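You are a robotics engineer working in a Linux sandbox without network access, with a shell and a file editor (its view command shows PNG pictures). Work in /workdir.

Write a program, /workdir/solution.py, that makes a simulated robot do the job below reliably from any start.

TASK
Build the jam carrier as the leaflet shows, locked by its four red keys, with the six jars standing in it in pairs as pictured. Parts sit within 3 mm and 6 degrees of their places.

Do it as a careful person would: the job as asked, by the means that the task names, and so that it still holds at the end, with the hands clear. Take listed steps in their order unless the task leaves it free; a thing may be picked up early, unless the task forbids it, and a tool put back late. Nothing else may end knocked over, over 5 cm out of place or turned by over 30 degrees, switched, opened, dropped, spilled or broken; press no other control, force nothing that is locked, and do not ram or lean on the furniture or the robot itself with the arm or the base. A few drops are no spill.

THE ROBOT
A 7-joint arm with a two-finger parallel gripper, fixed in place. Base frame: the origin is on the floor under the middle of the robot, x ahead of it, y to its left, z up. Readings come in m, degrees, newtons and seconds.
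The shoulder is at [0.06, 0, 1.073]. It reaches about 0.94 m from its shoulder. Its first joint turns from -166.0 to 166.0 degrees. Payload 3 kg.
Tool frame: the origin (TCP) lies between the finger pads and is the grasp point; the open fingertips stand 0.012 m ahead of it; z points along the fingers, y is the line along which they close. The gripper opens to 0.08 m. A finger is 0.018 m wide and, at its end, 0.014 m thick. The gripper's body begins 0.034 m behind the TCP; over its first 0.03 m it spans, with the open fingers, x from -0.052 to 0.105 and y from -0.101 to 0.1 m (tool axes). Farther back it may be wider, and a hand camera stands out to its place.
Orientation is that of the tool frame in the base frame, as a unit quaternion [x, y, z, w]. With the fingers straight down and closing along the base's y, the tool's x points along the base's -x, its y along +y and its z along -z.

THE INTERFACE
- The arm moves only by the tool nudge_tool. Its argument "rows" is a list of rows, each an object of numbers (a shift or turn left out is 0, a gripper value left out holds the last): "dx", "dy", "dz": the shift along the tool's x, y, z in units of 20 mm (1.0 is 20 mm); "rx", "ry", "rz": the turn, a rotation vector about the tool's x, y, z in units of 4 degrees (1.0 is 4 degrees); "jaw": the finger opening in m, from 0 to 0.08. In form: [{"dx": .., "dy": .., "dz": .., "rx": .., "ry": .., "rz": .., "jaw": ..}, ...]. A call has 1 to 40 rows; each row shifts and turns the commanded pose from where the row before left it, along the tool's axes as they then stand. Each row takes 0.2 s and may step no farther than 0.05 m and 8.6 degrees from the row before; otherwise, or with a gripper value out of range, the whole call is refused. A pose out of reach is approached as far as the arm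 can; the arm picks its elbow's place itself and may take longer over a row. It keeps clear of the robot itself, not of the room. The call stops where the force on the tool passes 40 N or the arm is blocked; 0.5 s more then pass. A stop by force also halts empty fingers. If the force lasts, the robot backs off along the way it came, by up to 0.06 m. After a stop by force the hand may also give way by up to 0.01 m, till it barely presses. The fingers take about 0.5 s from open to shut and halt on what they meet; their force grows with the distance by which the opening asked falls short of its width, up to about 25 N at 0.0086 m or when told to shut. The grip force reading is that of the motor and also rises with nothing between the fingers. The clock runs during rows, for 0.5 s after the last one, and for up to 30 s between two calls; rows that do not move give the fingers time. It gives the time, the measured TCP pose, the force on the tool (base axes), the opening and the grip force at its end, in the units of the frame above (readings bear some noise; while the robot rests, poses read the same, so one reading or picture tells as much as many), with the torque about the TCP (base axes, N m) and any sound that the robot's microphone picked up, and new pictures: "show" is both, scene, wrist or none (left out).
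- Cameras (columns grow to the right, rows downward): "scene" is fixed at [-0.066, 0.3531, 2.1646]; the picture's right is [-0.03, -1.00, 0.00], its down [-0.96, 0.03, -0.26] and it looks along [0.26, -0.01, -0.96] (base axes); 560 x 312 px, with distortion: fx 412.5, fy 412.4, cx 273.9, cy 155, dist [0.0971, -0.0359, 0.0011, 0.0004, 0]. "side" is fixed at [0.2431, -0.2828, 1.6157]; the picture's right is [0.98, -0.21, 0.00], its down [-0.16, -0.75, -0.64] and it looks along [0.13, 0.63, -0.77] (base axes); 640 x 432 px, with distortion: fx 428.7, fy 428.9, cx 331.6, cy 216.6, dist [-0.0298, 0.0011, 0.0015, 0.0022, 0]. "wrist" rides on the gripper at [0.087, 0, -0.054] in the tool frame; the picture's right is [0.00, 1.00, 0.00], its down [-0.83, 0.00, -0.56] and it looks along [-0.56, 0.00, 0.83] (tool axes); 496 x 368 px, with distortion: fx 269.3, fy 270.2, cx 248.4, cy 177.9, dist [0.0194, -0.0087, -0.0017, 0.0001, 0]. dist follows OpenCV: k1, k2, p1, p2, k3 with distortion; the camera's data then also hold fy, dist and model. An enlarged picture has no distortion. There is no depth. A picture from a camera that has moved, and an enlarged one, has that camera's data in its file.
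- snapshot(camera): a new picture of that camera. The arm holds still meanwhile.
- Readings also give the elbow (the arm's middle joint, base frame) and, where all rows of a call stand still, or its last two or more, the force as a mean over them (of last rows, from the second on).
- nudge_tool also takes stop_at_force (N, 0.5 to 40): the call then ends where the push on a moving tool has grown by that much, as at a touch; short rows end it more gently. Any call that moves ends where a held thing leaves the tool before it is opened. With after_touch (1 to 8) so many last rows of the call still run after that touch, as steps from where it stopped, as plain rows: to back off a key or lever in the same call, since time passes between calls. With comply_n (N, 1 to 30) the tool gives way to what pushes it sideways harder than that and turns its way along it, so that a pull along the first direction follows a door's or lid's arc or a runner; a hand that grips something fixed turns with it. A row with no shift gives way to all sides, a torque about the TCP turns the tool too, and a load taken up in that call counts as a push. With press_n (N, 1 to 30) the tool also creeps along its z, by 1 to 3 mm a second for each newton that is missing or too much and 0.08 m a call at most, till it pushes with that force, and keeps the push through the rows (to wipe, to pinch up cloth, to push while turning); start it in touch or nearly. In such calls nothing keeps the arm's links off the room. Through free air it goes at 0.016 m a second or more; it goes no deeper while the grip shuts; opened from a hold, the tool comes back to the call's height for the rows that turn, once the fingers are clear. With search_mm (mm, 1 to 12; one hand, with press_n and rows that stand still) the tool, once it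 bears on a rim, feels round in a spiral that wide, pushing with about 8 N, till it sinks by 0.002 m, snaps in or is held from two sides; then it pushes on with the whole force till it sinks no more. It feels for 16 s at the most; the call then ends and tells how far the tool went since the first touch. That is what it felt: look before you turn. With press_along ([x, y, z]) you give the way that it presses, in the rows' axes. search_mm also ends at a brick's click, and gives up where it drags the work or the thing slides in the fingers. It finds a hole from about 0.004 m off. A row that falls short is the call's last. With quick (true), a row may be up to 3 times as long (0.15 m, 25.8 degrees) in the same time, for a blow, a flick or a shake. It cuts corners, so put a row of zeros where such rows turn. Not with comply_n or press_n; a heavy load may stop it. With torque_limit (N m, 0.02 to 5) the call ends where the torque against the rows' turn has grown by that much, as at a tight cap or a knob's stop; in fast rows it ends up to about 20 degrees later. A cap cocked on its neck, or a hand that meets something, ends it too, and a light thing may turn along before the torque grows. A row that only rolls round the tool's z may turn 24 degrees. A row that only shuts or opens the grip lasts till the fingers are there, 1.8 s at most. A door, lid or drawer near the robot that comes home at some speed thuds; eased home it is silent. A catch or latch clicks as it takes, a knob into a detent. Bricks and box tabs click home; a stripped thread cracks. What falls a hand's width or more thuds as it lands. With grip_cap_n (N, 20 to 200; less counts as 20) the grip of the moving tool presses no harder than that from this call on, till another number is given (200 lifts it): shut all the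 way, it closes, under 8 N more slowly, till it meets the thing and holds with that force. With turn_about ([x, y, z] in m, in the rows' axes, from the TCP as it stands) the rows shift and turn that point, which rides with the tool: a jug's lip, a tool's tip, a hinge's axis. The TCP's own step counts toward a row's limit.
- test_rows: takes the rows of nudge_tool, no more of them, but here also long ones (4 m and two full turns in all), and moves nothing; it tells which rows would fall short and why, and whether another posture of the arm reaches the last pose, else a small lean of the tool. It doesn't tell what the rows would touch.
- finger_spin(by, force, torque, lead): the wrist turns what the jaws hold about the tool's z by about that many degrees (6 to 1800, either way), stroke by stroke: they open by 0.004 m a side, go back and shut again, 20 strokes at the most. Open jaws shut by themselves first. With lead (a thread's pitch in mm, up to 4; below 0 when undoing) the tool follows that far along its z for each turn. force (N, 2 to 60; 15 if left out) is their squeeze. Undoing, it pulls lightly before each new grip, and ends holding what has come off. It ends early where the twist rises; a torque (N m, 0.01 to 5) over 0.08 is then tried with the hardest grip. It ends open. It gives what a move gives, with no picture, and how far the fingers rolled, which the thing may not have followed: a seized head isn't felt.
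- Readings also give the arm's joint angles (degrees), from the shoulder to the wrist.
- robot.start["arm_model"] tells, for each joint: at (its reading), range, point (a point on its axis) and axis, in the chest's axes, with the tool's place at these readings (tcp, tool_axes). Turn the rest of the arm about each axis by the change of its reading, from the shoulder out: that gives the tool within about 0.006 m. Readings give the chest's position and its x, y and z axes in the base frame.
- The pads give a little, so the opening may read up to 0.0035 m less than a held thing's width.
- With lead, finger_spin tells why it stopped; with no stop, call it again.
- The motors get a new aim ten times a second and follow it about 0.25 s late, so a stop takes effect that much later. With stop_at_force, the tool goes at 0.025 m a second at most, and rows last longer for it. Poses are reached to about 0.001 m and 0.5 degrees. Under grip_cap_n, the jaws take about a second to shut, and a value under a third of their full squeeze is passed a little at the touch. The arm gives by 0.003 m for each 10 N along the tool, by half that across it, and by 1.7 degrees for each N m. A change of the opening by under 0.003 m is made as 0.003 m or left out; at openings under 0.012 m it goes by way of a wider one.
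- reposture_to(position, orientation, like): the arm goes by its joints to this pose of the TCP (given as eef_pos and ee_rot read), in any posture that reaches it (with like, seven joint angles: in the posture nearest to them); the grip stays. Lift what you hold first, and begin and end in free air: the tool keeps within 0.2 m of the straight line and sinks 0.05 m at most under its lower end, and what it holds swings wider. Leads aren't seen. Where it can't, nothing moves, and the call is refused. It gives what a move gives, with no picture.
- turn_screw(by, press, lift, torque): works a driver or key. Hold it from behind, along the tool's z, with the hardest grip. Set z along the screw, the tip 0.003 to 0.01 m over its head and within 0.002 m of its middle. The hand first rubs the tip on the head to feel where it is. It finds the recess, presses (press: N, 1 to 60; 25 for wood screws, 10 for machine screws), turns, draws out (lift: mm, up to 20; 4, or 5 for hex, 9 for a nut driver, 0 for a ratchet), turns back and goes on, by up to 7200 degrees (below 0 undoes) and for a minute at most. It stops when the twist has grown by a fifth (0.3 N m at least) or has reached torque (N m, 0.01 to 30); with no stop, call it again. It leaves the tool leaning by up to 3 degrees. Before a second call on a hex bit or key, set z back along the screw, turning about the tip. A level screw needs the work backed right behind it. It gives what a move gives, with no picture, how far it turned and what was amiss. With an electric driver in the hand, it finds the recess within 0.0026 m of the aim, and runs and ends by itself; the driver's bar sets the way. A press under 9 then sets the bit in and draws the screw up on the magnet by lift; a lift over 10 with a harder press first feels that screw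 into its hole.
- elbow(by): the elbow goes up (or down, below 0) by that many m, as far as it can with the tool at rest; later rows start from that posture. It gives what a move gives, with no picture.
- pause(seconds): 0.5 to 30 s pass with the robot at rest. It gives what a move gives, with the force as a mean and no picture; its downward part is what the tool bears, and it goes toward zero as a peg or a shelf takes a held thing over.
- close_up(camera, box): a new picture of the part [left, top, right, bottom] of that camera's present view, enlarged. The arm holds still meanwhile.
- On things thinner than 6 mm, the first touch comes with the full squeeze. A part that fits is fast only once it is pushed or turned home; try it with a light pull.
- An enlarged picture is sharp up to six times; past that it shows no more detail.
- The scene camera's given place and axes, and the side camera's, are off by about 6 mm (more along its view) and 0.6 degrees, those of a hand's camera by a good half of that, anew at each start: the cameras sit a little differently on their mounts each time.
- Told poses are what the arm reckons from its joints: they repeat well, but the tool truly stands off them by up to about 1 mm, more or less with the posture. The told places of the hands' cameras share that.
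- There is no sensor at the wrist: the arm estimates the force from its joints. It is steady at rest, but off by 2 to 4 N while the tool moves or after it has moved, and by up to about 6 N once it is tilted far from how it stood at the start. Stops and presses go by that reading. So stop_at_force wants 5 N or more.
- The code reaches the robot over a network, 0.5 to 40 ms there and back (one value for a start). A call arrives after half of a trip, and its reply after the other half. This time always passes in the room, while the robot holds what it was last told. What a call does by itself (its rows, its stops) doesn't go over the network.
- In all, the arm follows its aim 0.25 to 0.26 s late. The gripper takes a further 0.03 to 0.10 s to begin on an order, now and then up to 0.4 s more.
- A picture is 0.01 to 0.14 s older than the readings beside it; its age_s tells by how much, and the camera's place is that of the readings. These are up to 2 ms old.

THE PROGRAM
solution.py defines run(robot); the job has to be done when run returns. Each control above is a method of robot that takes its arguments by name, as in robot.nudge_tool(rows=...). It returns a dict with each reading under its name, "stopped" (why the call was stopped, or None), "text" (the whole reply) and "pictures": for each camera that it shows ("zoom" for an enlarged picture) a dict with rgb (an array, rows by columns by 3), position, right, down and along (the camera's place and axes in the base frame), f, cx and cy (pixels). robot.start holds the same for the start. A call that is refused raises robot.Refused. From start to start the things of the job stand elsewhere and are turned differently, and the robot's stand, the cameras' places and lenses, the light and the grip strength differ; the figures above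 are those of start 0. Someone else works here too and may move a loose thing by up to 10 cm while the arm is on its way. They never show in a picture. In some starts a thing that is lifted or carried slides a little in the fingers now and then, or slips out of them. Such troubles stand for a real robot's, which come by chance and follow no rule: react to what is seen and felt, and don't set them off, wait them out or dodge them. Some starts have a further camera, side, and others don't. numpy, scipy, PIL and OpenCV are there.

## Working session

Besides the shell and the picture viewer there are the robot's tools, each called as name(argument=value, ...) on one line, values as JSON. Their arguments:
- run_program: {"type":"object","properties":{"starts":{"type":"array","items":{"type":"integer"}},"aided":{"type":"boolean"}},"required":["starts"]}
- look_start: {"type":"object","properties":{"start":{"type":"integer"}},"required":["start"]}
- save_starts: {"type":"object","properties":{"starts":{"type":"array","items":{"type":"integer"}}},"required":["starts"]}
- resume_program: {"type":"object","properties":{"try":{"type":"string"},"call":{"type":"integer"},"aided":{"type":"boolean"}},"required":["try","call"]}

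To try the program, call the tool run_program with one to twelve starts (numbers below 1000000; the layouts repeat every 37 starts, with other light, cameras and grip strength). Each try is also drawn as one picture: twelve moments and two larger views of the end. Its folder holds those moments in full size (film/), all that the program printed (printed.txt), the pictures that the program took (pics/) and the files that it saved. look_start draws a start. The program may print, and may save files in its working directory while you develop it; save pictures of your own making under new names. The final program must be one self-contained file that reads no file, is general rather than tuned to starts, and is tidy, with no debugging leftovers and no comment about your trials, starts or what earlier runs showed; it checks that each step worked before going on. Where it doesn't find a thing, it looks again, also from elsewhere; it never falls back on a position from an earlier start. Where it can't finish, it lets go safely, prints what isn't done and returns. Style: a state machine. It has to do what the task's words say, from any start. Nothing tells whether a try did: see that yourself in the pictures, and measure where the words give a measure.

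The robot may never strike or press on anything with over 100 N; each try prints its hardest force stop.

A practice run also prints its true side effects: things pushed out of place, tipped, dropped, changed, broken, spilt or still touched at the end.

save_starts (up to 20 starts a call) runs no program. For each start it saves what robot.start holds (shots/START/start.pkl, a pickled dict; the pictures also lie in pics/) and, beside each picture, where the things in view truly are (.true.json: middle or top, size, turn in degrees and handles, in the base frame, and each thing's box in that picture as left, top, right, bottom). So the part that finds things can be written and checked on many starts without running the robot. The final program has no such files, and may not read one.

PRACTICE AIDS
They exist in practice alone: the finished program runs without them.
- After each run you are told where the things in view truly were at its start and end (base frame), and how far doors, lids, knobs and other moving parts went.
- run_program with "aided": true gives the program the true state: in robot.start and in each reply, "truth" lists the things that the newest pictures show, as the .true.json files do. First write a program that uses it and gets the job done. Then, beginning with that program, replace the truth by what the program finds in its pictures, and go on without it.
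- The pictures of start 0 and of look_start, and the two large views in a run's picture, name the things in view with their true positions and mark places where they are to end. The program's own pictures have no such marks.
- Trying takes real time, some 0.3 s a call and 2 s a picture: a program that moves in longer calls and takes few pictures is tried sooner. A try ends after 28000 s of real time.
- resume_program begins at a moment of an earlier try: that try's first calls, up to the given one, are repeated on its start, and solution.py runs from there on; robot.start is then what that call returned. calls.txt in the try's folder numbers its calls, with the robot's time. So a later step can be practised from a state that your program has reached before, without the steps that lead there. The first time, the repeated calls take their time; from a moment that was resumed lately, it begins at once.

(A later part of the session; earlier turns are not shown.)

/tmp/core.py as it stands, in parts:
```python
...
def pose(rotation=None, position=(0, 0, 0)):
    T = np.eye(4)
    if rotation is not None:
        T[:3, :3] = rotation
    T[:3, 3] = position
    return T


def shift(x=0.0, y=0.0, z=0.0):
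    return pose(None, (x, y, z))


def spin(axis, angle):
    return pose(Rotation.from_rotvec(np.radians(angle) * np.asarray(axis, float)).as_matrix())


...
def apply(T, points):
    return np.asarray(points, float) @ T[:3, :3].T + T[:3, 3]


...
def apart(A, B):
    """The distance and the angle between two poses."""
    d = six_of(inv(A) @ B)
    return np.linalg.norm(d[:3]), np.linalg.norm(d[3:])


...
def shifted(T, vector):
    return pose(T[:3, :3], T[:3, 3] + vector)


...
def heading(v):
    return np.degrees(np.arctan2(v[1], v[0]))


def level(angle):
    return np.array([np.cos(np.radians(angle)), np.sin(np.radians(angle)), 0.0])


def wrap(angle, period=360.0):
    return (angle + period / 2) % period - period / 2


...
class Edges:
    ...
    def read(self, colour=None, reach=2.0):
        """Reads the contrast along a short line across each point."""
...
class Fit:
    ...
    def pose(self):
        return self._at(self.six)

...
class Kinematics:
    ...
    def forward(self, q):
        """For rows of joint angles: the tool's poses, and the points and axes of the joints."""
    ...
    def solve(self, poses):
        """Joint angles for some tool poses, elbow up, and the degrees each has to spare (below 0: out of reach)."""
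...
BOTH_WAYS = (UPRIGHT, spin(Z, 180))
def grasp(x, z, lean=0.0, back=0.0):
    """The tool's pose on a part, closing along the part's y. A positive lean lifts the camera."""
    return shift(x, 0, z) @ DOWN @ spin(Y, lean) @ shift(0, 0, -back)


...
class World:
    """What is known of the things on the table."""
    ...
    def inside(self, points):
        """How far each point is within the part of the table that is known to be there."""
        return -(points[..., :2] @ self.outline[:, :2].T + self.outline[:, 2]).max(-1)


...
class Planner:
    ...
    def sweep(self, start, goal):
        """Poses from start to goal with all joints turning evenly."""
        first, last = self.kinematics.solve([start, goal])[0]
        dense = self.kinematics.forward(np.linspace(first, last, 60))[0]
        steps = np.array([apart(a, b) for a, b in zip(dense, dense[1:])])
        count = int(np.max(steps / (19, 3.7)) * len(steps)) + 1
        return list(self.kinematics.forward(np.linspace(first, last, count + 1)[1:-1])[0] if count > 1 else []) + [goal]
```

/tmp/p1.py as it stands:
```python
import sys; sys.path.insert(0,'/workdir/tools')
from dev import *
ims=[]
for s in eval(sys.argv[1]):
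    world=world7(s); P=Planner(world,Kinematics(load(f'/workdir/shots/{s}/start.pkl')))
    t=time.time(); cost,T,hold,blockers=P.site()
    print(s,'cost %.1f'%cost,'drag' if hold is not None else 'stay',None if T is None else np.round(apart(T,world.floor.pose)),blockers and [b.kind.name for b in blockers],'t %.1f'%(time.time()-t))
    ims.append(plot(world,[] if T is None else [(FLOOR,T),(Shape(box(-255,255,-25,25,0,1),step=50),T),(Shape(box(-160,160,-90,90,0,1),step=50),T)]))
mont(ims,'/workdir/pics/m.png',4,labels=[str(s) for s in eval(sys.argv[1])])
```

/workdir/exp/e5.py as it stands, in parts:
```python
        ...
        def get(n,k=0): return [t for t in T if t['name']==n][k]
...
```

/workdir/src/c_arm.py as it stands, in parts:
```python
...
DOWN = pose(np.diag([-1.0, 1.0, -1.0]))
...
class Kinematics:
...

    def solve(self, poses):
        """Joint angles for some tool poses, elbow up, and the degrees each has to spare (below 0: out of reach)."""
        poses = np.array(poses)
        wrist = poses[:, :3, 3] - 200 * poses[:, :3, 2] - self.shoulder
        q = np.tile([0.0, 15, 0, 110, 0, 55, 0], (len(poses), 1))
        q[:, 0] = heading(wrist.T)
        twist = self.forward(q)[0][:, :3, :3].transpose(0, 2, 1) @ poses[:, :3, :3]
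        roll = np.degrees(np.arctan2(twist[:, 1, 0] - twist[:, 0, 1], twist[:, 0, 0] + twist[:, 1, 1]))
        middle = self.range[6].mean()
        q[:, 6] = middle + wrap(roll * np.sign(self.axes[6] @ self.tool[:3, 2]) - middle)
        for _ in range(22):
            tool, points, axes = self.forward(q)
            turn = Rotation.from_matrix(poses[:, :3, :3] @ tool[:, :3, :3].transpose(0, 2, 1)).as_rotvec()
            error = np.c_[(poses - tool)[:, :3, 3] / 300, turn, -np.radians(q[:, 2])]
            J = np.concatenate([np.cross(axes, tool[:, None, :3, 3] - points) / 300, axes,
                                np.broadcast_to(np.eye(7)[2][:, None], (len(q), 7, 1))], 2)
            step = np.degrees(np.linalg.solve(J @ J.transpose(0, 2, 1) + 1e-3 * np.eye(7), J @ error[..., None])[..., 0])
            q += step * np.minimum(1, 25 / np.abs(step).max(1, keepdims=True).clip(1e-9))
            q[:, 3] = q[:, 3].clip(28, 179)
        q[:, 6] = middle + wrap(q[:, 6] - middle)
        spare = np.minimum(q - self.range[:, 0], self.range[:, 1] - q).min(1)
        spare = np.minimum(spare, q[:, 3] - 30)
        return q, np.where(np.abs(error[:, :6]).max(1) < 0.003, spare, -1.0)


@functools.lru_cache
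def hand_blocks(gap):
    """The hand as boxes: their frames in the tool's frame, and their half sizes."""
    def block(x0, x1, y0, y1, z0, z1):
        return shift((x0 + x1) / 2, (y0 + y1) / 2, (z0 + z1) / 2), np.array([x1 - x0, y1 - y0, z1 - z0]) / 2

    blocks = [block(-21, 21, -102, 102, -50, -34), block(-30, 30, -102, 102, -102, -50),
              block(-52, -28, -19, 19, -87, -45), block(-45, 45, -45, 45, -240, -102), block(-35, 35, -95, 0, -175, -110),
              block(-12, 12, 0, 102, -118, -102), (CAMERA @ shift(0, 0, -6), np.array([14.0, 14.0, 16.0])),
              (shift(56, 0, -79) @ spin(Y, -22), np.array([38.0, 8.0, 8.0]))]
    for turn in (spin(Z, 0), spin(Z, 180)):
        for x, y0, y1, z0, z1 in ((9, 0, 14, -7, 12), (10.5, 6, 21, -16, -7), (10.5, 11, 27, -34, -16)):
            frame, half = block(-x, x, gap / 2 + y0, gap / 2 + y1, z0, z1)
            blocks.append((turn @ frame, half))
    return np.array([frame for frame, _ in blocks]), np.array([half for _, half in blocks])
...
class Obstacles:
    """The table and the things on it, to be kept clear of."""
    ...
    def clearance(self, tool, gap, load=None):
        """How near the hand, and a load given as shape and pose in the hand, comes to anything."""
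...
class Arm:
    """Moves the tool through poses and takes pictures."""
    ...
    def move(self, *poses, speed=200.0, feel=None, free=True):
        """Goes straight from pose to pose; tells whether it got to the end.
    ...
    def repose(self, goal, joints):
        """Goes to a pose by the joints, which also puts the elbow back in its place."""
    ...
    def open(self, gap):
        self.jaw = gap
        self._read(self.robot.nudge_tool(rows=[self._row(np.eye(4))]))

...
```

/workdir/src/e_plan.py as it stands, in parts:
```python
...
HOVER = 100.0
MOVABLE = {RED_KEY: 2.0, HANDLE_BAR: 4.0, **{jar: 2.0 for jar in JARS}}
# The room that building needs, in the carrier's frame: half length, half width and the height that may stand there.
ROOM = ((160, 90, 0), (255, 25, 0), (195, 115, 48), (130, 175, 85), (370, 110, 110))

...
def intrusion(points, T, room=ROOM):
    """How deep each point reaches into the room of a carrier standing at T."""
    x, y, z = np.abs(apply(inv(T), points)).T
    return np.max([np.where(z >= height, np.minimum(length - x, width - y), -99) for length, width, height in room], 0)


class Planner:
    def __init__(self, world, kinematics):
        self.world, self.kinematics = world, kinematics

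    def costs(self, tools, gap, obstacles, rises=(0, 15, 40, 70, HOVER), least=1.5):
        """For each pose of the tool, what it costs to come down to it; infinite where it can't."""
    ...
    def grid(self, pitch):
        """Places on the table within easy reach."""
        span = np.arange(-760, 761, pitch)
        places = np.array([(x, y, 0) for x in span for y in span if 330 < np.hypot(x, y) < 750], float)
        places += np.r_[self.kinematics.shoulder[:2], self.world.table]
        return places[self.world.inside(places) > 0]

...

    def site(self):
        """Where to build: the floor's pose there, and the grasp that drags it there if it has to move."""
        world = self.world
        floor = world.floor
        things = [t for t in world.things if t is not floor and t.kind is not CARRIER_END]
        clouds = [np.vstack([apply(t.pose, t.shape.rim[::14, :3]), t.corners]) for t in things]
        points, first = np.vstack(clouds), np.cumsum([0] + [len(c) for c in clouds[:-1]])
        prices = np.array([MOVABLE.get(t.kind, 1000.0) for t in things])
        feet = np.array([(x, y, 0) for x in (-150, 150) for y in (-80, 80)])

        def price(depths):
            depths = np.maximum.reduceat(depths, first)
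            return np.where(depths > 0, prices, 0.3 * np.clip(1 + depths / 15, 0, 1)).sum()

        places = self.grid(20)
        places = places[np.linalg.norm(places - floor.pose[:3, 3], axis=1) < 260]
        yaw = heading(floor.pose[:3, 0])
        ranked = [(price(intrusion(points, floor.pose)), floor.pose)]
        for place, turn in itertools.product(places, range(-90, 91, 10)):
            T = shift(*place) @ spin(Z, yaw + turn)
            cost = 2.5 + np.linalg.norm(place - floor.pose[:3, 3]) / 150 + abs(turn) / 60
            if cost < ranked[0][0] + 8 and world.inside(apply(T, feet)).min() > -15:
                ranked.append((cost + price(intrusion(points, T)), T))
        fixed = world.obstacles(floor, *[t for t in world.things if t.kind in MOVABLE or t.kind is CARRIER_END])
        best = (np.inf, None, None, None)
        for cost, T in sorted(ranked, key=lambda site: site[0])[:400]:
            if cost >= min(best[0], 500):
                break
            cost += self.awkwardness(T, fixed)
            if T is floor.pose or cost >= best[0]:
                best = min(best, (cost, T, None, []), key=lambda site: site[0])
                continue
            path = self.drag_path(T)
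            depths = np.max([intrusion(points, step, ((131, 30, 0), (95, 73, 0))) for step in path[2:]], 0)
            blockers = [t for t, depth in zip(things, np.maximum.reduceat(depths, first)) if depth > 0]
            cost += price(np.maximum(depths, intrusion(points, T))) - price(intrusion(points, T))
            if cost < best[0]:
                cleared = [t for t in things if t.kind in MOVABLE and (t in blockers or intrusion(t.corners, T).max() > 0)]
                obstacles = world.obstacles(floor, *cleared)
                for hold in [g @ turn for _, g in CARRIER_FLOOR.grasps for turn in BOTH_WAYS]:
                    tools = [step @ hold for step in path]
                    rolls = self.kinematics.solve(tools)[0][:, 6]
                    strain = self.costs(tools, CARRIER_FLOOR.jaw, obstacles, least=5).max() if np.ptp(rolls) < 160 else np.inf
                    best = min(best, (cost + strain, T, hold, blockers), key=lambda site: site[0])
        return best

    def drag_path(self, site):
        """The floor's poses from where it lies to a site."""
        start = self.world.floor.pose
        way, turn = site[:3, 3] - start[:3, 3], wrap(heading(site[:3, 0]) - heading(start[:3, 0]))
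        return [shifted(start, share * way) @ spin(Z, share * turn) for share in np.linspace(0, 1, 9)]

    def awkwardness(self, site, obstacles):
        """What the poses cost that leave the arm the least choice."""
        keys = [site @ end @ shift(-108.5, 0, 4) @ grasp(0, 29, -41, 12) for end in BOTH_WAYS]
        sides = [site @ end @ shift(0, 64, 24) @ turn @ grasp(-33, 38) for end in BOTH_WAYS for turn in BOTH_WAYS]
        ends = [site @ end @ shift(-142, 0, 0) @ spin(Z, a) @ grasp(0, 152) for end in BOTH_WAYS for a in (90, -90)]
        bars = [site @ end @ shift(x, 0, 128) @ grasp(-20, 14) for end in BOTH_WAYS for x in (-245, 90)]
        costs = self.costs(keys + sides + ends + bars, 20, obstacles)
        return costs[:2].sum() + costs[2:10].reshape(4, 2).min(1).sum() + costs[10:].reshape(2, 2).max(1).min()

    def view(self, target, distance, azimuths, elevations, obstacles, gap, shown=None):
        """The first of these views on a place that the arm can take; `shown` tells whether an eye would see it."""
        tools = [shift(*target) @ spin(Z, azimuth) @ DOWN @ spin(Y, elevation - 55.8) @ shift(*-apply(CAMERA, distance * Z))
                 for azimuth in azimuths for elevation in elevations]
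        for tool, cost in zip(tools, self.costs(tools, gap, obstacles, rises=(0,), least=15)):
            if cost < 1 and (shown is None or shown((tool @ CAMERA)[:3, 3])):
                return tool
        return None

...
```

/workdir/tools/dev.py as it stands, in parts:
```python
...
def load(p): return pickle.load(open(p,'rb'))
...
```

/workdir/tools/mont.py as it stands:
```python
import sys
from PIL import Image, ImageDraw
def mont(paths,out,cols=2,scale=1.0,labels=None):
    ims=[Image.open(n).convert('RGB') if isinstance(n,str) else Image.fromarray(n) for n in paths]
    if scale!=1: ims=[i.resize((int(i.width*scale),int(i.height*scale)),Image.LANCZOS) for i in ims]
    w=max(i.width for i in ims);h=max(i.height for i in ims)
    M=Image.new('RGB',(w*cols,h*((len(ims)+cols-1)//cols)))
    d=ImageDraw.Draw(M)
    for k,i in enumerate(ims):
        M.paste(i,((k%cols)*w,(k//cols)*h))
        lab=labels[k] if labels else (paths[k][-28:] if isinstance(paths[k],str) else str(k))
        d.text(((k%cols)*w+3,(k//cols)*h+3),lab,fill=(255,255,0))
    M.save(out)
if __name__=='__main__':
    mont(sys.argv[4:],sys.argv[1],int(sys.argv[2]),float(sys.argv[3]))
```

View /workdir/pics/m.png

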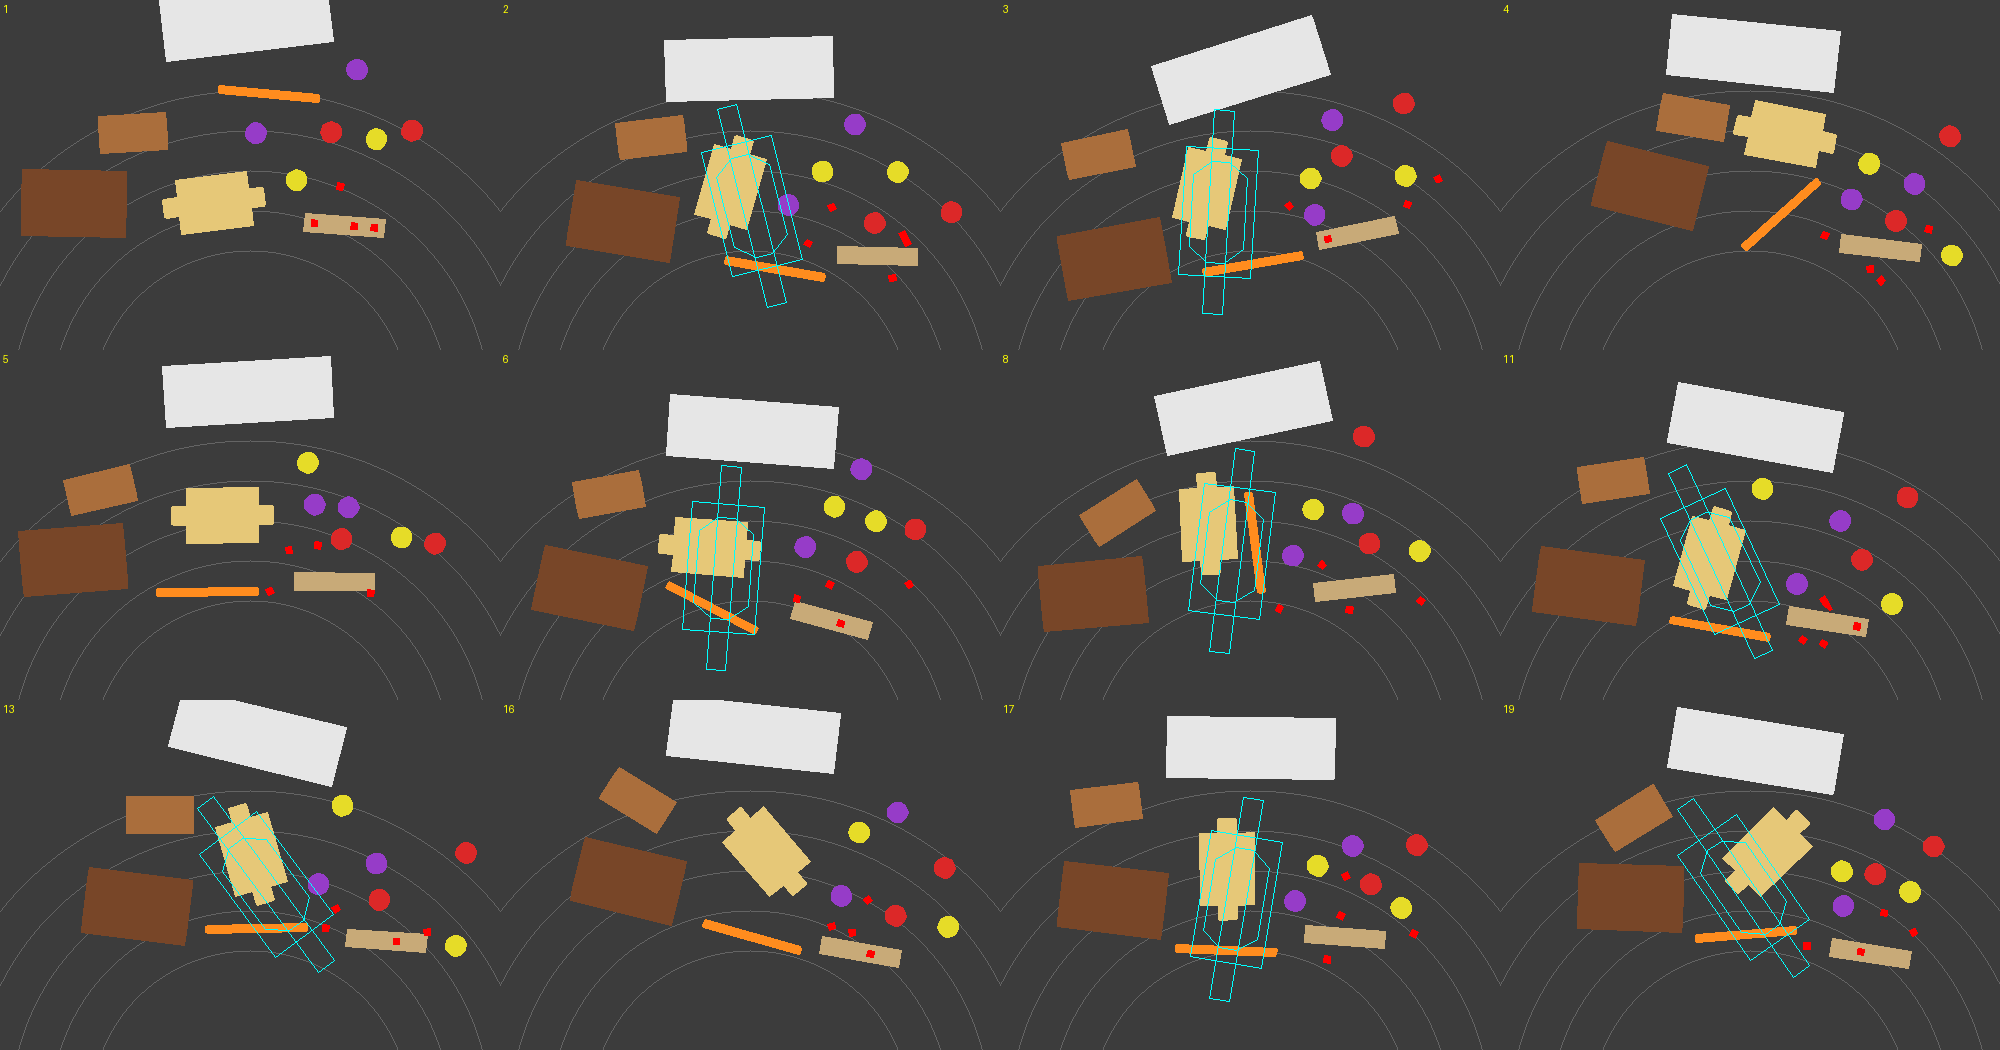

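```bash
cd /workdir && sed -i 's/, (130, 175, 85), (370, 110, 110))/, (130, 175, 85))/' src/e_plan.py && cat > /tmp/p2.py <<'E'
import sys; sys.path.insert(0,'/workdir/tools')
from dev import *
K=Kinematics(load('/workdir/shots/1/start.pkl'))
print('     '+' '.join('%4d'%a for a in range(-90,91,15)))
for r in range(400,720,30):
    row=[]
    for a in range(-90,91,15):
        site=shift(60+r,0,740)@spin(Z,a)
        keys=[shifted(site @ end @ shift(-108.5, 0, 4) @ grasp(0, 29, -41, 12),h*Z) for end in BOTH_WAYS for h in (0,100)]
        q,sp=K.solve(keys); row.append('%4d'%sp.min())
    print(r,' '.join(row))
for a in (0,30,60,90):
    site=shift(60+550,0,740)@spin(Z,a)
    print(a,K.solve([site @ end @ shift(-108.5, 0, 4) @ grasp(0, 29, -41, 12) for end in BOTH_WAYS]))
E
python /tmp/p2.py
```

```text
      -90  -75  -60  -45  -30  -15    0   15   30   45   60   75   90
400   -2   -5   -7   -9   -9   -1  -53   -1   -1    5    4    0   -2
430   -4   -6   -8  -10   -8    2  -46    3    4    8    3    0   -4
460   -6   -8  -10  -11   -8    2  -39    9    9    7    1   -2   -6
490   -8  -10  -12  -12   -9    2  -34   11   12    5    0   -4   -8
520  -10  -13  -14  -14  -11    0  -28   12   10    3   -1   -6  -10
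550  -12  -15  -15  -15  -13   -1  -24   -1    8    1   -4   -8  -12
580  -14  -14  -12  -12  -15   -4  -19   -1   -1   -1   -6  -11  -14
610  -14  -12  -10   -9  -13   -7  -15   -1   -1   -1   -9  -13  -14
640  -14  -15  -13  -10   -9  -11  -11   -1   -1   -1   -1  -15  -14
670  -13  -13  -14  -14   -7  -15   -7   -1   -1   -1   -1  -14  -13
700  -10   -9  -10  -13  -12   -9   -3   -1   -1   -1   -1   -1  -10
0 (array([[  -0.02,   37.73,    0.  ,  158.36,   -0.02,  -57.09,   -0.  ],
       [  -0.01,   90.21,   -0.  ,   28.  ,   -0.01,  121.56, -180.02]]), array([-24.09,  -1.  ]))
30 (array([[ -10.43,   21.01,    0.  ,  142.91,  122.49,   30.29, -159.15],
       [   9.68,   74.47,   -0.  ,   40.18,  -13.59,  104.14, -199.  ]]), array([31.09, 10.  ]))
60 (array([[ -19.6 ,   27.64,   -0.  ,  131.02,   75.71,   41.75, -147.49],
       [  17.34,   53.72,    0.  ,   79.88,  -26.82,   80.15, -209.87]]), array([42.98, -0.87]))
90 (array([[ -21.63,   39.  ,    0.  ,  108.83,   45.16,   59.33, -144.88],
       [  21.6 ,   38.99,   -0.  ,  108.84,  -45.18,   59.32, -215.14]]), array([60.  , -6.14]))
```

```bash
cd /workdir && head -c 1800 runs/007_start3/log.txt; cat > /tmp/p3.py <<'E'
import sys; sys.path.insert(0,'/workdir/tools')
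from dev import *
K=Kinematics(load('/workdir/shots/1/start.pkl'))
def solve(self, poses, sw, q5=0):
        poses = np.array(poses)
        wrist = poses[:, :3, 3] - 200 * poses[:, :3, 2] - self.shoulder
        q = np.tile([0.0, 15, sw, 110, q5, 55, 0], (len(poses), 1))
        q[:, 0] = heading(wrist.T)-sw
        twist = self.forward(q)[0][:, :3, :3].transpose(0, 2, 1) @ poses[:, :3, :3]
        roll = np.degrees(np.arctan2(twist[:, 1, 0] - twist[:, 0, 1], twist[:, 0, 0] + twist[:, 1, 1]))
        middle = self.range[6].mean()
        q[:, 6] = middle + wrap(roll * np.sign(self.axes[6] @ self.tool[:3, 2]) - middle)
        for _ in range(30):
            tool, points, axes = self.forward(q)
            turn = Rotation.from_matrix(poses[:, :3, :3] @ tool[:, :3, :3].transpose(0, 2, 1)).as_rotvec()
            error = np.c_[(poses - tool)[:, :3, 3] / 300, turn, -np.radians(q[:, 2]-sw)]
            J = np.concatenate([np.cross(axes, tool[:, None, :3, 3] - points) / 300, axes,
                                np.broadcast_to(np.eye(7)[2][:, None], (len(q), 7, 1))], 2)
            step = np.degrees(np.linalg.solve(J @ J.transpose(0, 2, 1) + 1e-3 * np.eye(7), J @ error[..., None])[..., 0])
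            q += step * np.minimum(1, 25 / np.abs(step).max(1, keepdims=True).clip(1e-9))
            q[:, 3] = q[:, 3].clip(28, 179)
        q[:, 6] = middle + wrap(q[:, 6] - middle); q[:,4]=wrap(q[:,4])
        spare = np.minimum(q - self.range[:, 0], self.range[:, 1] - q).min(1)
        spare = np.minimum(spare, q[:, 3] - 30)
        return q, np.where(np.abs(error[:, :6]).max(1) < 0.003, spare, -99.0)
SW=(0,-20,20,-40,40,-60,60)
print('     '+' '.join('%9d'%a for a in range(-90,91,15)))
for r in range(430,720,30):
    row=[]
    for a in range(-90,91,15):
        site=shift(60+r,0,740)@spin(Z,a)
        keys=[shifted(site @ end @ shift(-108.5, 0, 4) @ grasp(0, 29, -40, 12),h*Z) for end in BOTH_WAYS for h in (0,60)]
        sp=np.array([solve(K,keys,sw,q5)[1].reshape(2,2).min(1) for sw in SW for q5 in (0,)]); row.append('%4d/%-4d'%tuple(sp.max(0)))
    print(r,' '.join(row))
for a in (0,-45,45,90):
    site=shift(60+550,0,740)@spin(Z,a)
    for e in BOTH_WAYS:
      for sw in (-60,-30,0,30,60):
        q,sp=solve(K,[site @ e @ shift(-108.5, 0, 4) @ grasp(0, 29, -40, 12)],sw); print(a,np.round(q[0]),np.round(sp),np.round(K.forward(q)[1][0,3]))
E
python /tmp/p3.py
```

```text
travel [0.501 0.163 1.165] ik [ 20.  -7.  -0. 111.   0.  90.  -0.] 0.0 -> [ 1.870e+01 -7.100e+00  1.600e+00  1.108e+02  1.000e-01  9.050e+01
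 -4.000e-01] err [-0.2  0.4 -0.2] t 1.9 None
travel [ 0.515 -0.119  1.165] ik [-15.  -7.  -0. 111.   0.  90.   0.] 0.0 -> [-1.360e+01 -7.200e+00 -1.000e+00  1.108e+02  1.000e-01  9.040e+01
 -1.000e-01] err [-0.1 -0.1  0.1] t 4.5 None
travel [ 0.364 -0.358  1.165] ik [-50.  -7.  -0. 111.   0.  90.   0.] 0.0 -> [-4.750e+01 -7.200e+00 -2.100e+00  1.107e+02 -1.000e-01  9.070e+01
  2.000e-01] err [-0.4  0.6  0.3] t 6.3 None
travel [ 0.51  -0.003  0.996] ik [ -0. -11.  -0. 143.   0.  48.   0.] 0.0 -> [-5.000e-01 -1.100e+01  1.000e-01  1.429e+02  2.000e-01  4.810e+01
 -1.000e-01] err [-0.4  0.1  0.1] t 9.3 None
travel [0.605 0.068 1.011] ik [  5.   5.  -0. 121.  11.  56.  74.] 0.0 -> [  0.4   4.8   4.5 121.6  10.3  55.5  74.3] err [0.1 0.4 0.1] t 11.9 None
travel [ 0.648 -0.004  0.961] ik [-0. 32. -0. 88.  0. 90.  0.] 0.0 -> [-1.3 31.4  1.  87.8 -0.4 89.6  0.3] err [ 0.1 -0.  -0.5] t 14.5 None
travel [ 0.604 -0.076  1.011] ik [ -6.   5.   0. 121. -11.  56. -74.] 0.0 -> [ -7.3   4.8   1.7 121.7 -10.9  55.4 -74.1] err [ 0.  -0.1 -0.1] t 17.1 None
travel [0.653 0.208 1.071] ik [ 19.  14.  -0. 100.   0.  66.   0.] 0.0 -> [ 16.2  14.    3.4 100.1  -0.9  66.    0.6] err [-0.   0.4  0.1] t 19.7 None
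travel [0.69  0.126 1.058] ik [ 10.  15.   0. 102.   5.  59. -52.] 0.0 -> [  9.1  15.    1.2 101.6   4.9  59.8 -51.7] err [ 0.6 -0.1  0. ] t 21.8 None
travel [0.414 0.22  0.998] ik [ 32. -14.  -0. 144.   0.  55.  -0.] 0.0 -> [ 3.170e+01 -1.370e+01  1.000e-01  1.442e+02  2.000e-01  5.550e+01
 -1.000e-01] err [ 0.  -0.2  0.1] t 23.9 None
travel [0.476 0.185 0.998] ik [ 26.  -9.   0. 140.  -7.  52. -59.] 0.0 -> [ 27.4  -8.7  -1.9 139.7  -6.9  52.1 -58.8           -90       -75       -60       -45       -30       -15         0        15        30        45        60        75        90
430   11/41      5/50      0/59      0/55      5/50      6/44    -47/41      6/38      8/30     12/32     21/25     31/18     41/11  
460   10/46      4/55      0/56     -2/51      2/47     11/44    -38/36     11/37     12/29     17/30     26/23     36/16     46/10  
490    8/51      2/58     -2/54     -4/49      2/43     11/38    -32/36     14/31     17/27     21/27     30/21     41/14     51/8   
520   10/56      9/57     -4/50     -7/44      1/34      9/23    -27/18     15/22     23/25     26/23     35/18     46/12     56/10  
550   13/60     15/53      4/45    -10/35      0/14      9/-99   -22/-99    20/-99    28/13     31/19     40/14     51/9      60/13  
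580   16/56     21/49     17/40    -13/16      7/-99     9/-99   -17/-99    23/-99    33/-99    36/12     45/10     56/8      56/16  
610   18/53     25/44     27/26    -11/-99    10/-99     9/-99   -13/-99    25/-99    38/-99    41/-99    50/4      60/9      53/18  
640   19/48     26/37     26/-99   -11/-99    12/-99     9/-99    -9/-99    28/-99    42/-99    46/-99    55/-99    56/8      48/19  
670   20/44     24/24     25/-99    20/-99    10/-99     6/-99    22/-99    30/-99    47/-99    51/-99    59/-99    53/6      44/20  
700   18/38     22/-99    23/-99    20/-99     2/-99    12/-99    25/-99    33/-99    51/-99    57/-99    56/-99    49/-99    38/18  
0 [ 62.  72. -60. 154. -27. -69.  69.] [-36.] [ 271.  243. 1131.]
0 [ 30.  42. -30. 158. -13. -57.  25.] [-24.] [ 311.   97. 1258.]
0 [ -0.  37.  -0. 159.  -0. -55.  -0.] [-22.] [ 315.    0. 1276.]
0 [-30.  42.  30. 158.  13. -57. -25.] [-24.] [ 311.  -97. 1258.]
0 [-62.  72.  60. 154.  27. -69. -69.] [-36.] [ 270. -243. 1131.]
0 [   1.   95.  -60.   28.   60.  124. -180.] [-99.] [ 371.  -68. 1002.]
0 [   6.   87.  -30.   28.   29.  119. -183.] [-99.] [ 382.   -8. 1020.]
0 [  -0.   89.   -0.   28.   -0.  119. -180.] [-99.] [378.   0. 998.]
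0 [  -6.   87.   30.   28.  -29.  119. -177.] [-99.] [ 382.    8. 1020.]
0 [  -1.   95.   60.   28.  -60.  124. -180.] [-99.] [ 371.   68. 1002.]
-45 [  76.   45.  -60.  141.  -68.    0. -218.] [-9.] [ 191.  228. 1267.]
-45 [  45.   27.  -30.  138.  -91.   22. -208.] [1.] [ 236.  118. 1322.]
-45 [  15.   24.   -0.  138.  -97.   34. -209.] [0.] [ 255.   53. 1330.]
-45 [ -15.   27.   30.  139. -102.   46. -211.] [-2.] [ 270.  -13. 1322.]
-45 [ -46.   45.   60.  140. -111.   67. -217.] [-8.] [ 288. -131. 1267.]
-45 [  17.   79.  -60.   61.   70.  110. -171.] [20.] [ 385.   24. 1092.]
-45 [   4.   66.  -30.   63.   44.   97. -165.] [33.] [ 380.  -19. 1135.]
-45 [ -14.   61.   -0.   65.   20.   90. -155.] [35.] [ 368.  -75. 1151.]
-45 [ -32.   66.   30.   65.   -6.   88. -143.] [33.] [ 351. -134. 1137.]
-45 [ -47.   80.   60.   64.  -35.   94. -130.] [19.] [ 331. -182. 1086.]
45 [  46.   45.  -60.  140.  111.   67. -143.] [34.] [ 288.  131. 1267.]
45 [  15.   27.  -30.  139.  102.   46. -149.] [35.] [ 270.   13. 1322.]
45 [ -15.   24.   -0.  138.   97.   34. -151.] [36.] [ 255.  -53. 1330.]
45 [ -45.   27.   30.  138.   91.   23. -152.] [36.] [ 236. -118. 1322.]
45 [ -76.   45.   60.  141.   68.    0. -142.] [33.] [ 191. -228. 1267.]
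45 [ 46.  80. -60.  64.  35.  94. 130.] [-11.] [ 331.  182. 1087.]
45 [  32.   66.  -30.   65.    6.   88. -217.] [-8.] [ 351.  134. 1137.]
45 [  14.   61.   -0.   65.  -20.   90. -205.] [4.] [ 368.   75. 1151.]
45 [  -4.   66.   30.   63.  -44.   97. -195.] [14.] [ 380.   19. 1135.]
45 [ -17.   79.   60.   61.  -70.  110. -189.] [20.] [ 385.  -24. 1092.]
90 [  28.   63.  -60.  106.   85.   93. -158.] [36.] [ 358.   80. 1180.]
90 [   5.   44.  -30.  107.   63.   71. -153.] [55.] [ 333.  -15. 1252.]
90 [ -21.   39.    0.  109.   45.   58. -144.] [60.] [ 304.  -95. 1268.]
90 [ -50.   43.   30.  111.   21.   49. -131.] [56.] [ 265. -178. 1254.]
90 [-79.  68.  60. 111. -27.  51. -99.] [31.] [ 190. -289. 1152.]
90 [ 79.  68. -60. 111.  27.  50.  99.] [20.] [ 190.  289. 1152.]
90 [ 50.  43. -30. 111. -21.  49. 131.] [-12.] [ 265.  178. 1254.]
90 [  21.   39.    0.  109.  -45.   58. -216.] [-7.] [ 304.   95. 1268.]
90 [  -5.   44.   30.  107.  -63.   71. -207.] [2.] [ 333.   15. 1252.]
90 [ -28.   63.   60.  106.  -85.   93. -202.] [7.] [ 358.  -80. 1180.]
```

```bash
cd /workdir && python - <<'E'
s=open('src/c_arm.py').read()
a=s.index('    def solve(self, poses):'); b=s.index('@functools.lru_cache')
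s=s[:a]+'''    def solve(self, poses):
        """Joint angles for some tool poses, and the degrees each has to spare (below 0: out of reach).

        The elbow stays up unless a joint comes near its limit.
        """
        poses = np.array(poses)
        q, spare = self._solve(poses, 0.0)
        for swivel in (30.0, -30.0):
            tight = np.flatnonzero((spare < 12) & (q[:, 3] > 42))
            if len(tight):
                other, more = self._solve(poses[tight], swivel)
                better = more > spare[tight] + 3
                q[tight[better]], spare[tight[better]] = other[better], more[better]
        return q, spare

    def _solve(self, poses, swivel):
        wrist = poses[:, :3, 3] - 200 * poses[:, :3, 2] - self.shoulder
        q = np.tile([0.0, 15, swivel, 110, 0, 55, 0], (len(poses), 1))
        q[:, 0] = heading(wrist.T) - swivel
        twist = self.forward(q)[0][:, :3, :3].transpose(0, 2, 1) @ poses[:, :3, :3]
        roll = np.degrees(np.arctan2(twist[:, 1, 0] - twist[:, 0, 1], twist[:, 0, 0] + twist[:, 1, 1]))
        middle = self.range[6].mean()
        q[:, 6] = middle + wrap(roll * np.sign(self.axes[6] @ self.tool[:3, 2]) - middle)
        for _ in range(24):
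            tool, points, axes = self.forward(q)
            turn = Rotation.from_matrix(poses[:, :3, :3] @ tool[:, :3, :3].transpose(0, 2, 1)).as_rotvec()
            error = np.c_[(poses - tool)[:, :3, 3] / 300, turn, np.radians(swivel - q[:, 2])]
            J = np.concatenate([np.cross(axes, tool[:, None, :3, 3] - points) / 300, axes,
                                np.broadcast_to(np.eye(7)[2][:, None], (len(q), 7, 1))], 2)
            step = np.degrees(np.linalg.solve(J @ J.transpose(0, 2, 1) + 1e-3 * np.eye(7), J @ error[..., None])[..., 0])
            q += step * np.minimum(1, 25 / np.abs(step).max(1, keepdims=True).clip(1e-9))
            q[:, 3] = q[:, 3].clip(28, 179)
        q[:, 4], q[:, 6] = wrap(q[:, 4]), middle + wrap(q[:, 6] - middle)
        spare = np.minimum(q - self.range[:, 0], self.range[:, 1] - q).min(1)
        spare = np.minimum(spare, q[:, 3] - 30)
        return q, np.where(np.abs(error[:, :6]).max(1) < 0.003, spare, -99.0)


'''+s[b:]
open('src/c_arm.py','w').write(s)
E
python /tmp/p2.py | head -13
cat > exp/e6.py <<'E'


def run(robot):
    np.set_printoptions(precision=0,suppress=True,linewidth=200)
    arm=Arm(robot); K=arm.kinematics; P=Planner(World(740),K)
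    az=90 if False else heading(arm.tool[:3,3]-K.shoulder)-35
    def at(r,z): return spin(Z,0)@shift(*(K.shoulder*(1,1,0)+r*level(az)+z*Z))
    home=at(520,1060)@spin(Z,az)@DOWN
    for r,a in ((540,30),(550,50),(560,70),(560,90),(600,-75),(500,10)):
        for e in BOTH_WAYS:
            arm.repose(home,K.solve([home])[0][0])
            goal=at(r,740+190)@spin(Z,az+a)@e@shift(-108.5,0,4)@grasp(0,29,-40,12)
            q,sp=K.solve([goal]); path=P.sweep(arm.aim,goal)[-1::-2][::-1]
            t=robot.pause(seconds=0.5)['clock']
            ok=arm.move(*path)
            t=robot.pause(seconds=0.5)['clock']-t
            print(r,a,'plan',q[0],sp,'got',arm.joints,ok,arm.stopped,'err %.1f %.1f'%apart(goal,arm.tool),len(path),'t %.1f'%t)
E
cat src/*.py exp/e6.py > solution.py
```

```text
      -90  -75  -60  -45  -30  -15    0   15   30   45   60   75   90
400    0   -5   -7   -9   -5   -1  -53   -1   -1    5   12    6    0
430    0   -6   -8  -10   -4    2  -46    3    4   10   11    5    0
460   -1   -8  -10  -11   -8    2  -99    9    9   14   10    4   -1
490   -2   -7  -12  -12   -9    2  -34   11   12   15    9    2   -2
520   -4   -8  -14  -14  -11    0  -28   12   12   13    7    1   -4
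550   -5  -10  -11  -15  -13  -99  -99  -99   10   10    5    0   -5
580   -7   -6   -8  -12  -99  -99  -99  -99  -99    6    2   -2   -7
610   -4   -5  -10  -99  -99  -99  -99  -99  -99  -99   -1   -5   -4
640   -3   -3  -99  -99  -99  -99  -99  -99  -99  -99  -99   -5   -3
670    0    0  -99  -99  -99  -99  -99  -99  -99  -99  -99   -5    0
700    1  -99  -99  -99  -99  -99  -99  -99  -99  -99  -99  -99    1
0 (array([[  -0.02,   37.73,   -0.  ,  158.36,   -0.02,  -57.09,   -0.  ],
```

run_program(starts=[1])

```text
start 1: the program ran to its end; ended at 128 s after 48 calls; force stops 0; side effects: none; picture: runs/008_start1/film.png
truly, at the start (base frame, m): carrier floor middle [0.364, 0.428, 0.752], turned -38.0 degrees; carrier end middle [0.329, 0.677, 0.827], turned -42.0 degrees; carrier side middle [0.13, 0.69, 0.771], turned -46.0 degrees; short divider middle [0.023, 0.685, 0.766], turned -46.0 degrees; carrier end middle [0.362, 0.715, 0.827], turned -42.0 degrees; carrier side middle [0.159, 0.717, 0.771], turned -46.0 degrees; short divider middle [0.122, 0.583, 0.766], turned -46.0 degrees; long divider middle [0.102, 0.662, 0.769], turned -46.0 degrees; handle bar middle [0.653, 0.524, 0.748], turned -51.0 degrees; wooden key middle [0.504, 0.215, 0.763], turned -50.0 degrees; wooden key middle [0.614, 0.234, 0.759], turned -150.0 degrees; wooden key middle [0.569, 0.139, 0.763], turned -50.0 degrees; wooden key middle [0.602, 0.101, 0.763], turned -50.0 degrees; damson jam jar middle [0.843, 0.406, 0.777], turned 149.0 degrees; damson jam jar middle [0.562, 0.478, 0.777], turned -145.0 degrees; quince jam jar middle [0.762, 0.252, 0.777], turned -162.0 degrees
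truly, at the end (base frame, m): carrier floor middle [0.364, 0.428, 0.752], turned -38.0 degrees; carrier end middle [0.329, 0.677, 0.827], turned -42.0 degrees; carrier side middle [0.13, 0.69, 0.771], turned -46.0 degrees; short divider middle [0.023, 0.685, 0.766], turned -46.0 degrees; carrier end middle [0.362, 0.715, 0.827], turned -42.0 degrees; carrier side middle [0.159, 0.717, 0.771], turned -46.0 degrees; short divider middle [0.122, 0.583, 0.766], turned -46.0 degrees; long divider middle [0.102, 0.662, 0.769], turned -46.0 degrees; handle bar middle [0.653, 0.524, 0.748], turned -51.0 degrees; wooden key middle [0.504, 0.215, 0.763], turned -50.0 degrees; wooden key middle [0.614, 0.234, 0.759], turned -150.0 degrees; wooden key middle [0.569, 0.139, 0.763], turned -50.0 degrees; wooden key middle [0.602, 0.101, 0.763], turned -50.0 degrees; damson jam jar middle [0.843, 0.406, 0.777], turned 149.0 degrees; damson jam jar middle [0.562, 0.478, 0.777], turned -145.0 degrees; quince jam jar middle [0.762, 0.252, 0.777], turned -162.0 degrees
540 30 plan [  45.  -14.    0.  156.   79.   24. -109.] [18.] got [  62.  -15.  -16.  157.   76.   20. -107.] True None err 1.1 0.1 13 t 4.1
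540 30 plan [  49.   57.   30.   48.  -34.  118. -193.] [16.] got [  53.   56.   21.   49.  -28.  117. -196.] True None err 0.3 0.5 33 t 8.1
550 50 plan [  35.   -5.    0.  144.   62.   43. -117.] [30.] got [  47.   -5.  -12.  145.   62.   42. -117.] True None err 1.7 0.5 12 t 4.0
550 50 plan [  50.   47.   30.   68.  -39.  108. -204.] [5.] got [  55.   45.   21.   68.  -33.  105. -206.] True None err 0.7 0.4 35 t 8.5
560 70 plan [  31.    8.   -0.  127.   49.   59. -124.] [47.] got [  42.    8.  -11.  127.   50.   60. -125.] True None err 0.9 0.5 12 t 3.9
560 70 plan [  50.   36.   30.   87.  -43.   95. -214.] [-5.] got [  37.   43.   50.   86.  -54.  102. -209.] True None err 0.8 0.3 37 t 8.9
560 90 plan [  31.   19.    0.  109.   38.   73. -131.] [65.] got [  32.   19.   -2.  109.   39.   73. -132.] True None err 0.7 0.5 15 t 4.5
560 90 plan [103.  22. -30. 110. -29.  69. 125.] [-6.] got [120.  28. -50. 111. -18.  65. 118.] True None err 0.8 0.5 16 t 5.2
600 -75 plan [102.  18. -30. 116. -37.  58. 118.] [1.] got [103.  18. -31. 116. -37.  58. 118.] True None err 0.8 0.4 13 t 4.6
600 -75 plan [  33.   36.   -0.   83.   32.   87. -134.] [53.] got [  28.   36.    7.   83.   29.   86. -132.] True None err 1.3 0.4 18 t 5.1
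500 10 plan [  62.  -21.   -0.  162.  113.    1. -114.] [12.] got [  64.  -22.   -3.  162.  111.    0. -113.] True None err 1.6 0.3 17 t 5.0
500 10 plan [  57.   47.   -0.   61.   -4.  112. -187.] [22.] got [  46.   49.   18.   60.  -15.  113. -181.] True None err 0.3 0.2 27 t 6.8
```

```bash
cd /workdir && python - <<'E'
s=open('src/c_arm.py').read()
s=s.replace("for swivel in (30.0, -30.0):","for swivel in (30.0, -30.0, 55.0, -55.0):")
s=s.replace("""                better = more > spare[tight] + 3
""","""                more -= abs(swivel) / 20
                better = more > spare[tight]
""")
open('src/c_arm.py','w').write(s)
s=open('src/e_plan.py').read()
a=s.index('    def site(self):'); b=s.index('    def drag_path')
s=s[:a]+'''    def site(self):
        """Where to build: the floor's pose there, and the grasp that drags it there if it has to move."""
        world, floor = self.world, self.world.floor
        things = [t for t in world.things if t is not floor and t.kind is not CARRIER_END]
        clouds = [np.vstack([apply(t.pose, t.shape.rim[::14, :3]), t.corners]) for t in things]
        points, first = np.vstack(clouds), np.cumsum([0] + [len(c) for c in clouds[:-1]])
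        prices = np.array([MOVABLE.get(t.kind, 1000.0) for t in things])
        feet = np.array([(x, y, 0) for x in (-150, 150) for y in (-80, 80)])

        def price(depths):
            return np.where(depths > 0, prices, 0.3 * np.clip(1 + depths / 15, 0, 1)).sum()

        def depths_in(T, room=ROOM):
            return np.maximum.reduceat(intrusion(points, T, room), first)

        sites = [floor.pose] + [shift(*place) @ spin(Z, heading(floor.pose[:3, 0]) + turn)
                                for place in self.grid(20) if np.linalg.norm(place - floor.pose[:3, 3]) < 280
                                for turn in range(-130, 131, 10)]
        sites = [T for T in sites if T is floor.pose or world.inside(apply(T, feet)).min() > -15]
        costs = np.array([price(depths_in(T)) + (0 if T is floor.pose else 1.5 + np.dot(apart(T, floor.pose), (0.005, 0.012)))
                          for T in sites])
        fixed = world.obstacles(floor, *[t for t in world.things if t.kind in MOVABLE or t.kind is CARRIER_END])
        best = (np.inf, None, None)
        for k in np.argsort(costs):
            T = sites[k]
            if costs[k] >= min(best[0], 500):
                break
            cost = costs[k] + self.key_strain(T)
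            cost += self.strain(T, fixed) if cost < best[0] else 0
            if cost >= best[0]:
                continue
            if T is floor.pose:
                best = (cost, T, None)
                continue
            path = self.drag_path(T)
            depths = np.max([depths_in(T)] + [depths_in(step, FLOOR_ROOM) for step in path[1:]], 0)
            cost += price(depths) - price(depths_in(T))
            obstacles = world.obstacles(floor, *[t for t, depth in zip(things, depths) if depth > 0])
            for hold in [g @ turn for _, g in CARRIER_FLOOR.grasps for turn in BOTH_WAYS] if cost < best[0] else ():
                tools = [step @ hold for step in path]
                if np.ptp(self.kinematics.solve(tools)[0][:, 6]) < 180:
                    strain = self.costs(tools, CARRIER_FLOOR.jaw, obstacles, rises=(0, 40, HOVER), least=4).max()
                    best = min(best, (cost + strain / 4, T, hold), key=lambda site: site[0])
        return best

'''+s[b:]
a=s.index('    def awkwardness'); b=s.index('    def view(')
s=s[:a]+'''    def key_strain(self, site):
        """What it costs the arm to lean in to the floor's keys; it only depends on the site's reach and turn."""
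        outward = (site[:3, 3] - self.kinematics.shoulder) * (1, 1, 0)
        reach, turn = 15 * round(np.linalg.norm(outward) / 15), 5 * round(wrap(heading(site[:3, 0]) - heading(outward), 180) / 5)
        if (reach, turn) not in self.key_strains:
            T = shift(self.kinematics.shoulder[0] + reach, self.kinematics.shoulder[1], self.world.table) @ spin(Z, turn)
            tools = [T @ end @ shift(-108.5, 0, 4) @ grasp(0, 29, -41, 12) for end in BOTH_WAYS]
            self.key_strains[reach, turn] = self.costs(tools, 20, Obstacles([], self.world.table - 10), (0, HOVER)).sum()
        return self.key_strains[reach, turn]

    def strain(self, site, obstacles):
        """What the poses cost that leave the arm the least choice."""
        keys = [site @ end @ shift(-108.5, 0, 4) @ grasp(0, 29, -41, 12) for end in BOTH_WAYS]
        sides = [site @ end @ shift(0, 64, 24) @ turn @ grasp(-33, 38) for end in BOTH_WAYS for turn in BOTH_WAYS]
        ends = [site @ end @ shift(-142, 0, 0) @ spin(Z, a) @ grasp(0, 152) for end in BOTH_WAYS for a in (90, -90)]
        bars = [site @ end @ shift(x, 0, 128) @ grasp(-20, 14) for end in BOTH_WAYS for x in (-245, 90)]
        costs = self.costs(keys + sides + ends + bars, 20, obstacles)
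        for k in (10, 12):
            if obstacles.clearance(bars[k - 10], 20, (BAR, inv(grasp(-20, 14)))) < 15:
                costs[k] = np.inf
        return 0.2 * costs[:2].sum() + costs[2:10].reshape(4, 2).min(1).sum() + costs[10:].reshape(2, 2).max(1).min()

'''+s[b:]
s=s.replace("""        self.world, self.kinematics = world, kinematics
""","""        self.world, self.kinematics = world, kinematics
        self.key_strains = {}
""")
s=s.replace("(130, 175, 85))\n","(130, 175, 85))\nFLOOR_ROOM = ((131, 28, 0), (94, 72, 0))\n")
open('src/e_plan.py','w').write(s)
E
sed -i 's/cost,T,hold,blockers=P.site()/cost,T,hold=P.site(); blockers=T is not None and [t for t in world.things if t.kind in MOVABLE and intrusion(apply(t.pose,t.shape.cloud),T).max()>0]/' /tmp/p1.py; python /tmp/p1.py STARTS
```

```text
1 cost 6.7 drag [116.   0.] ['damson jar', 'quince jar'] t 2.7
2 cost 7.1 drag [89. 70.] ['damson jar', 'quince jar'] t 3.1
3 cost 4.8 drag [79. 50.] ['quince jar'] t 2.4
4 cost 10.4 drag [92. 10.] ['damson jar', 'quince jar', 'bar'] t 4.3
5 cost 2.9 drag [ 4. 20.] [] t 2.0
6 cost 3.9 drag [80. 10.] [] t 2.3
8 cost 6.6 drag [75. 30.] ['bar'] t 4.6
11 cost 4.9 drag [36. 80.] ['damson jar'] t 3.1
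13 cost 6.8 drag [62. 80.] ['damson jar', 'quince jar'] t 2.7
16 cost 4.4 drag [51. 50.] ['quince jar'] t 1.8
17 cost 5.0 drag [92. 80.] ['quince jar'] t 2.0
19 cost 4.3 drag [30. 40.] ['quince jar'] t 1.9
```

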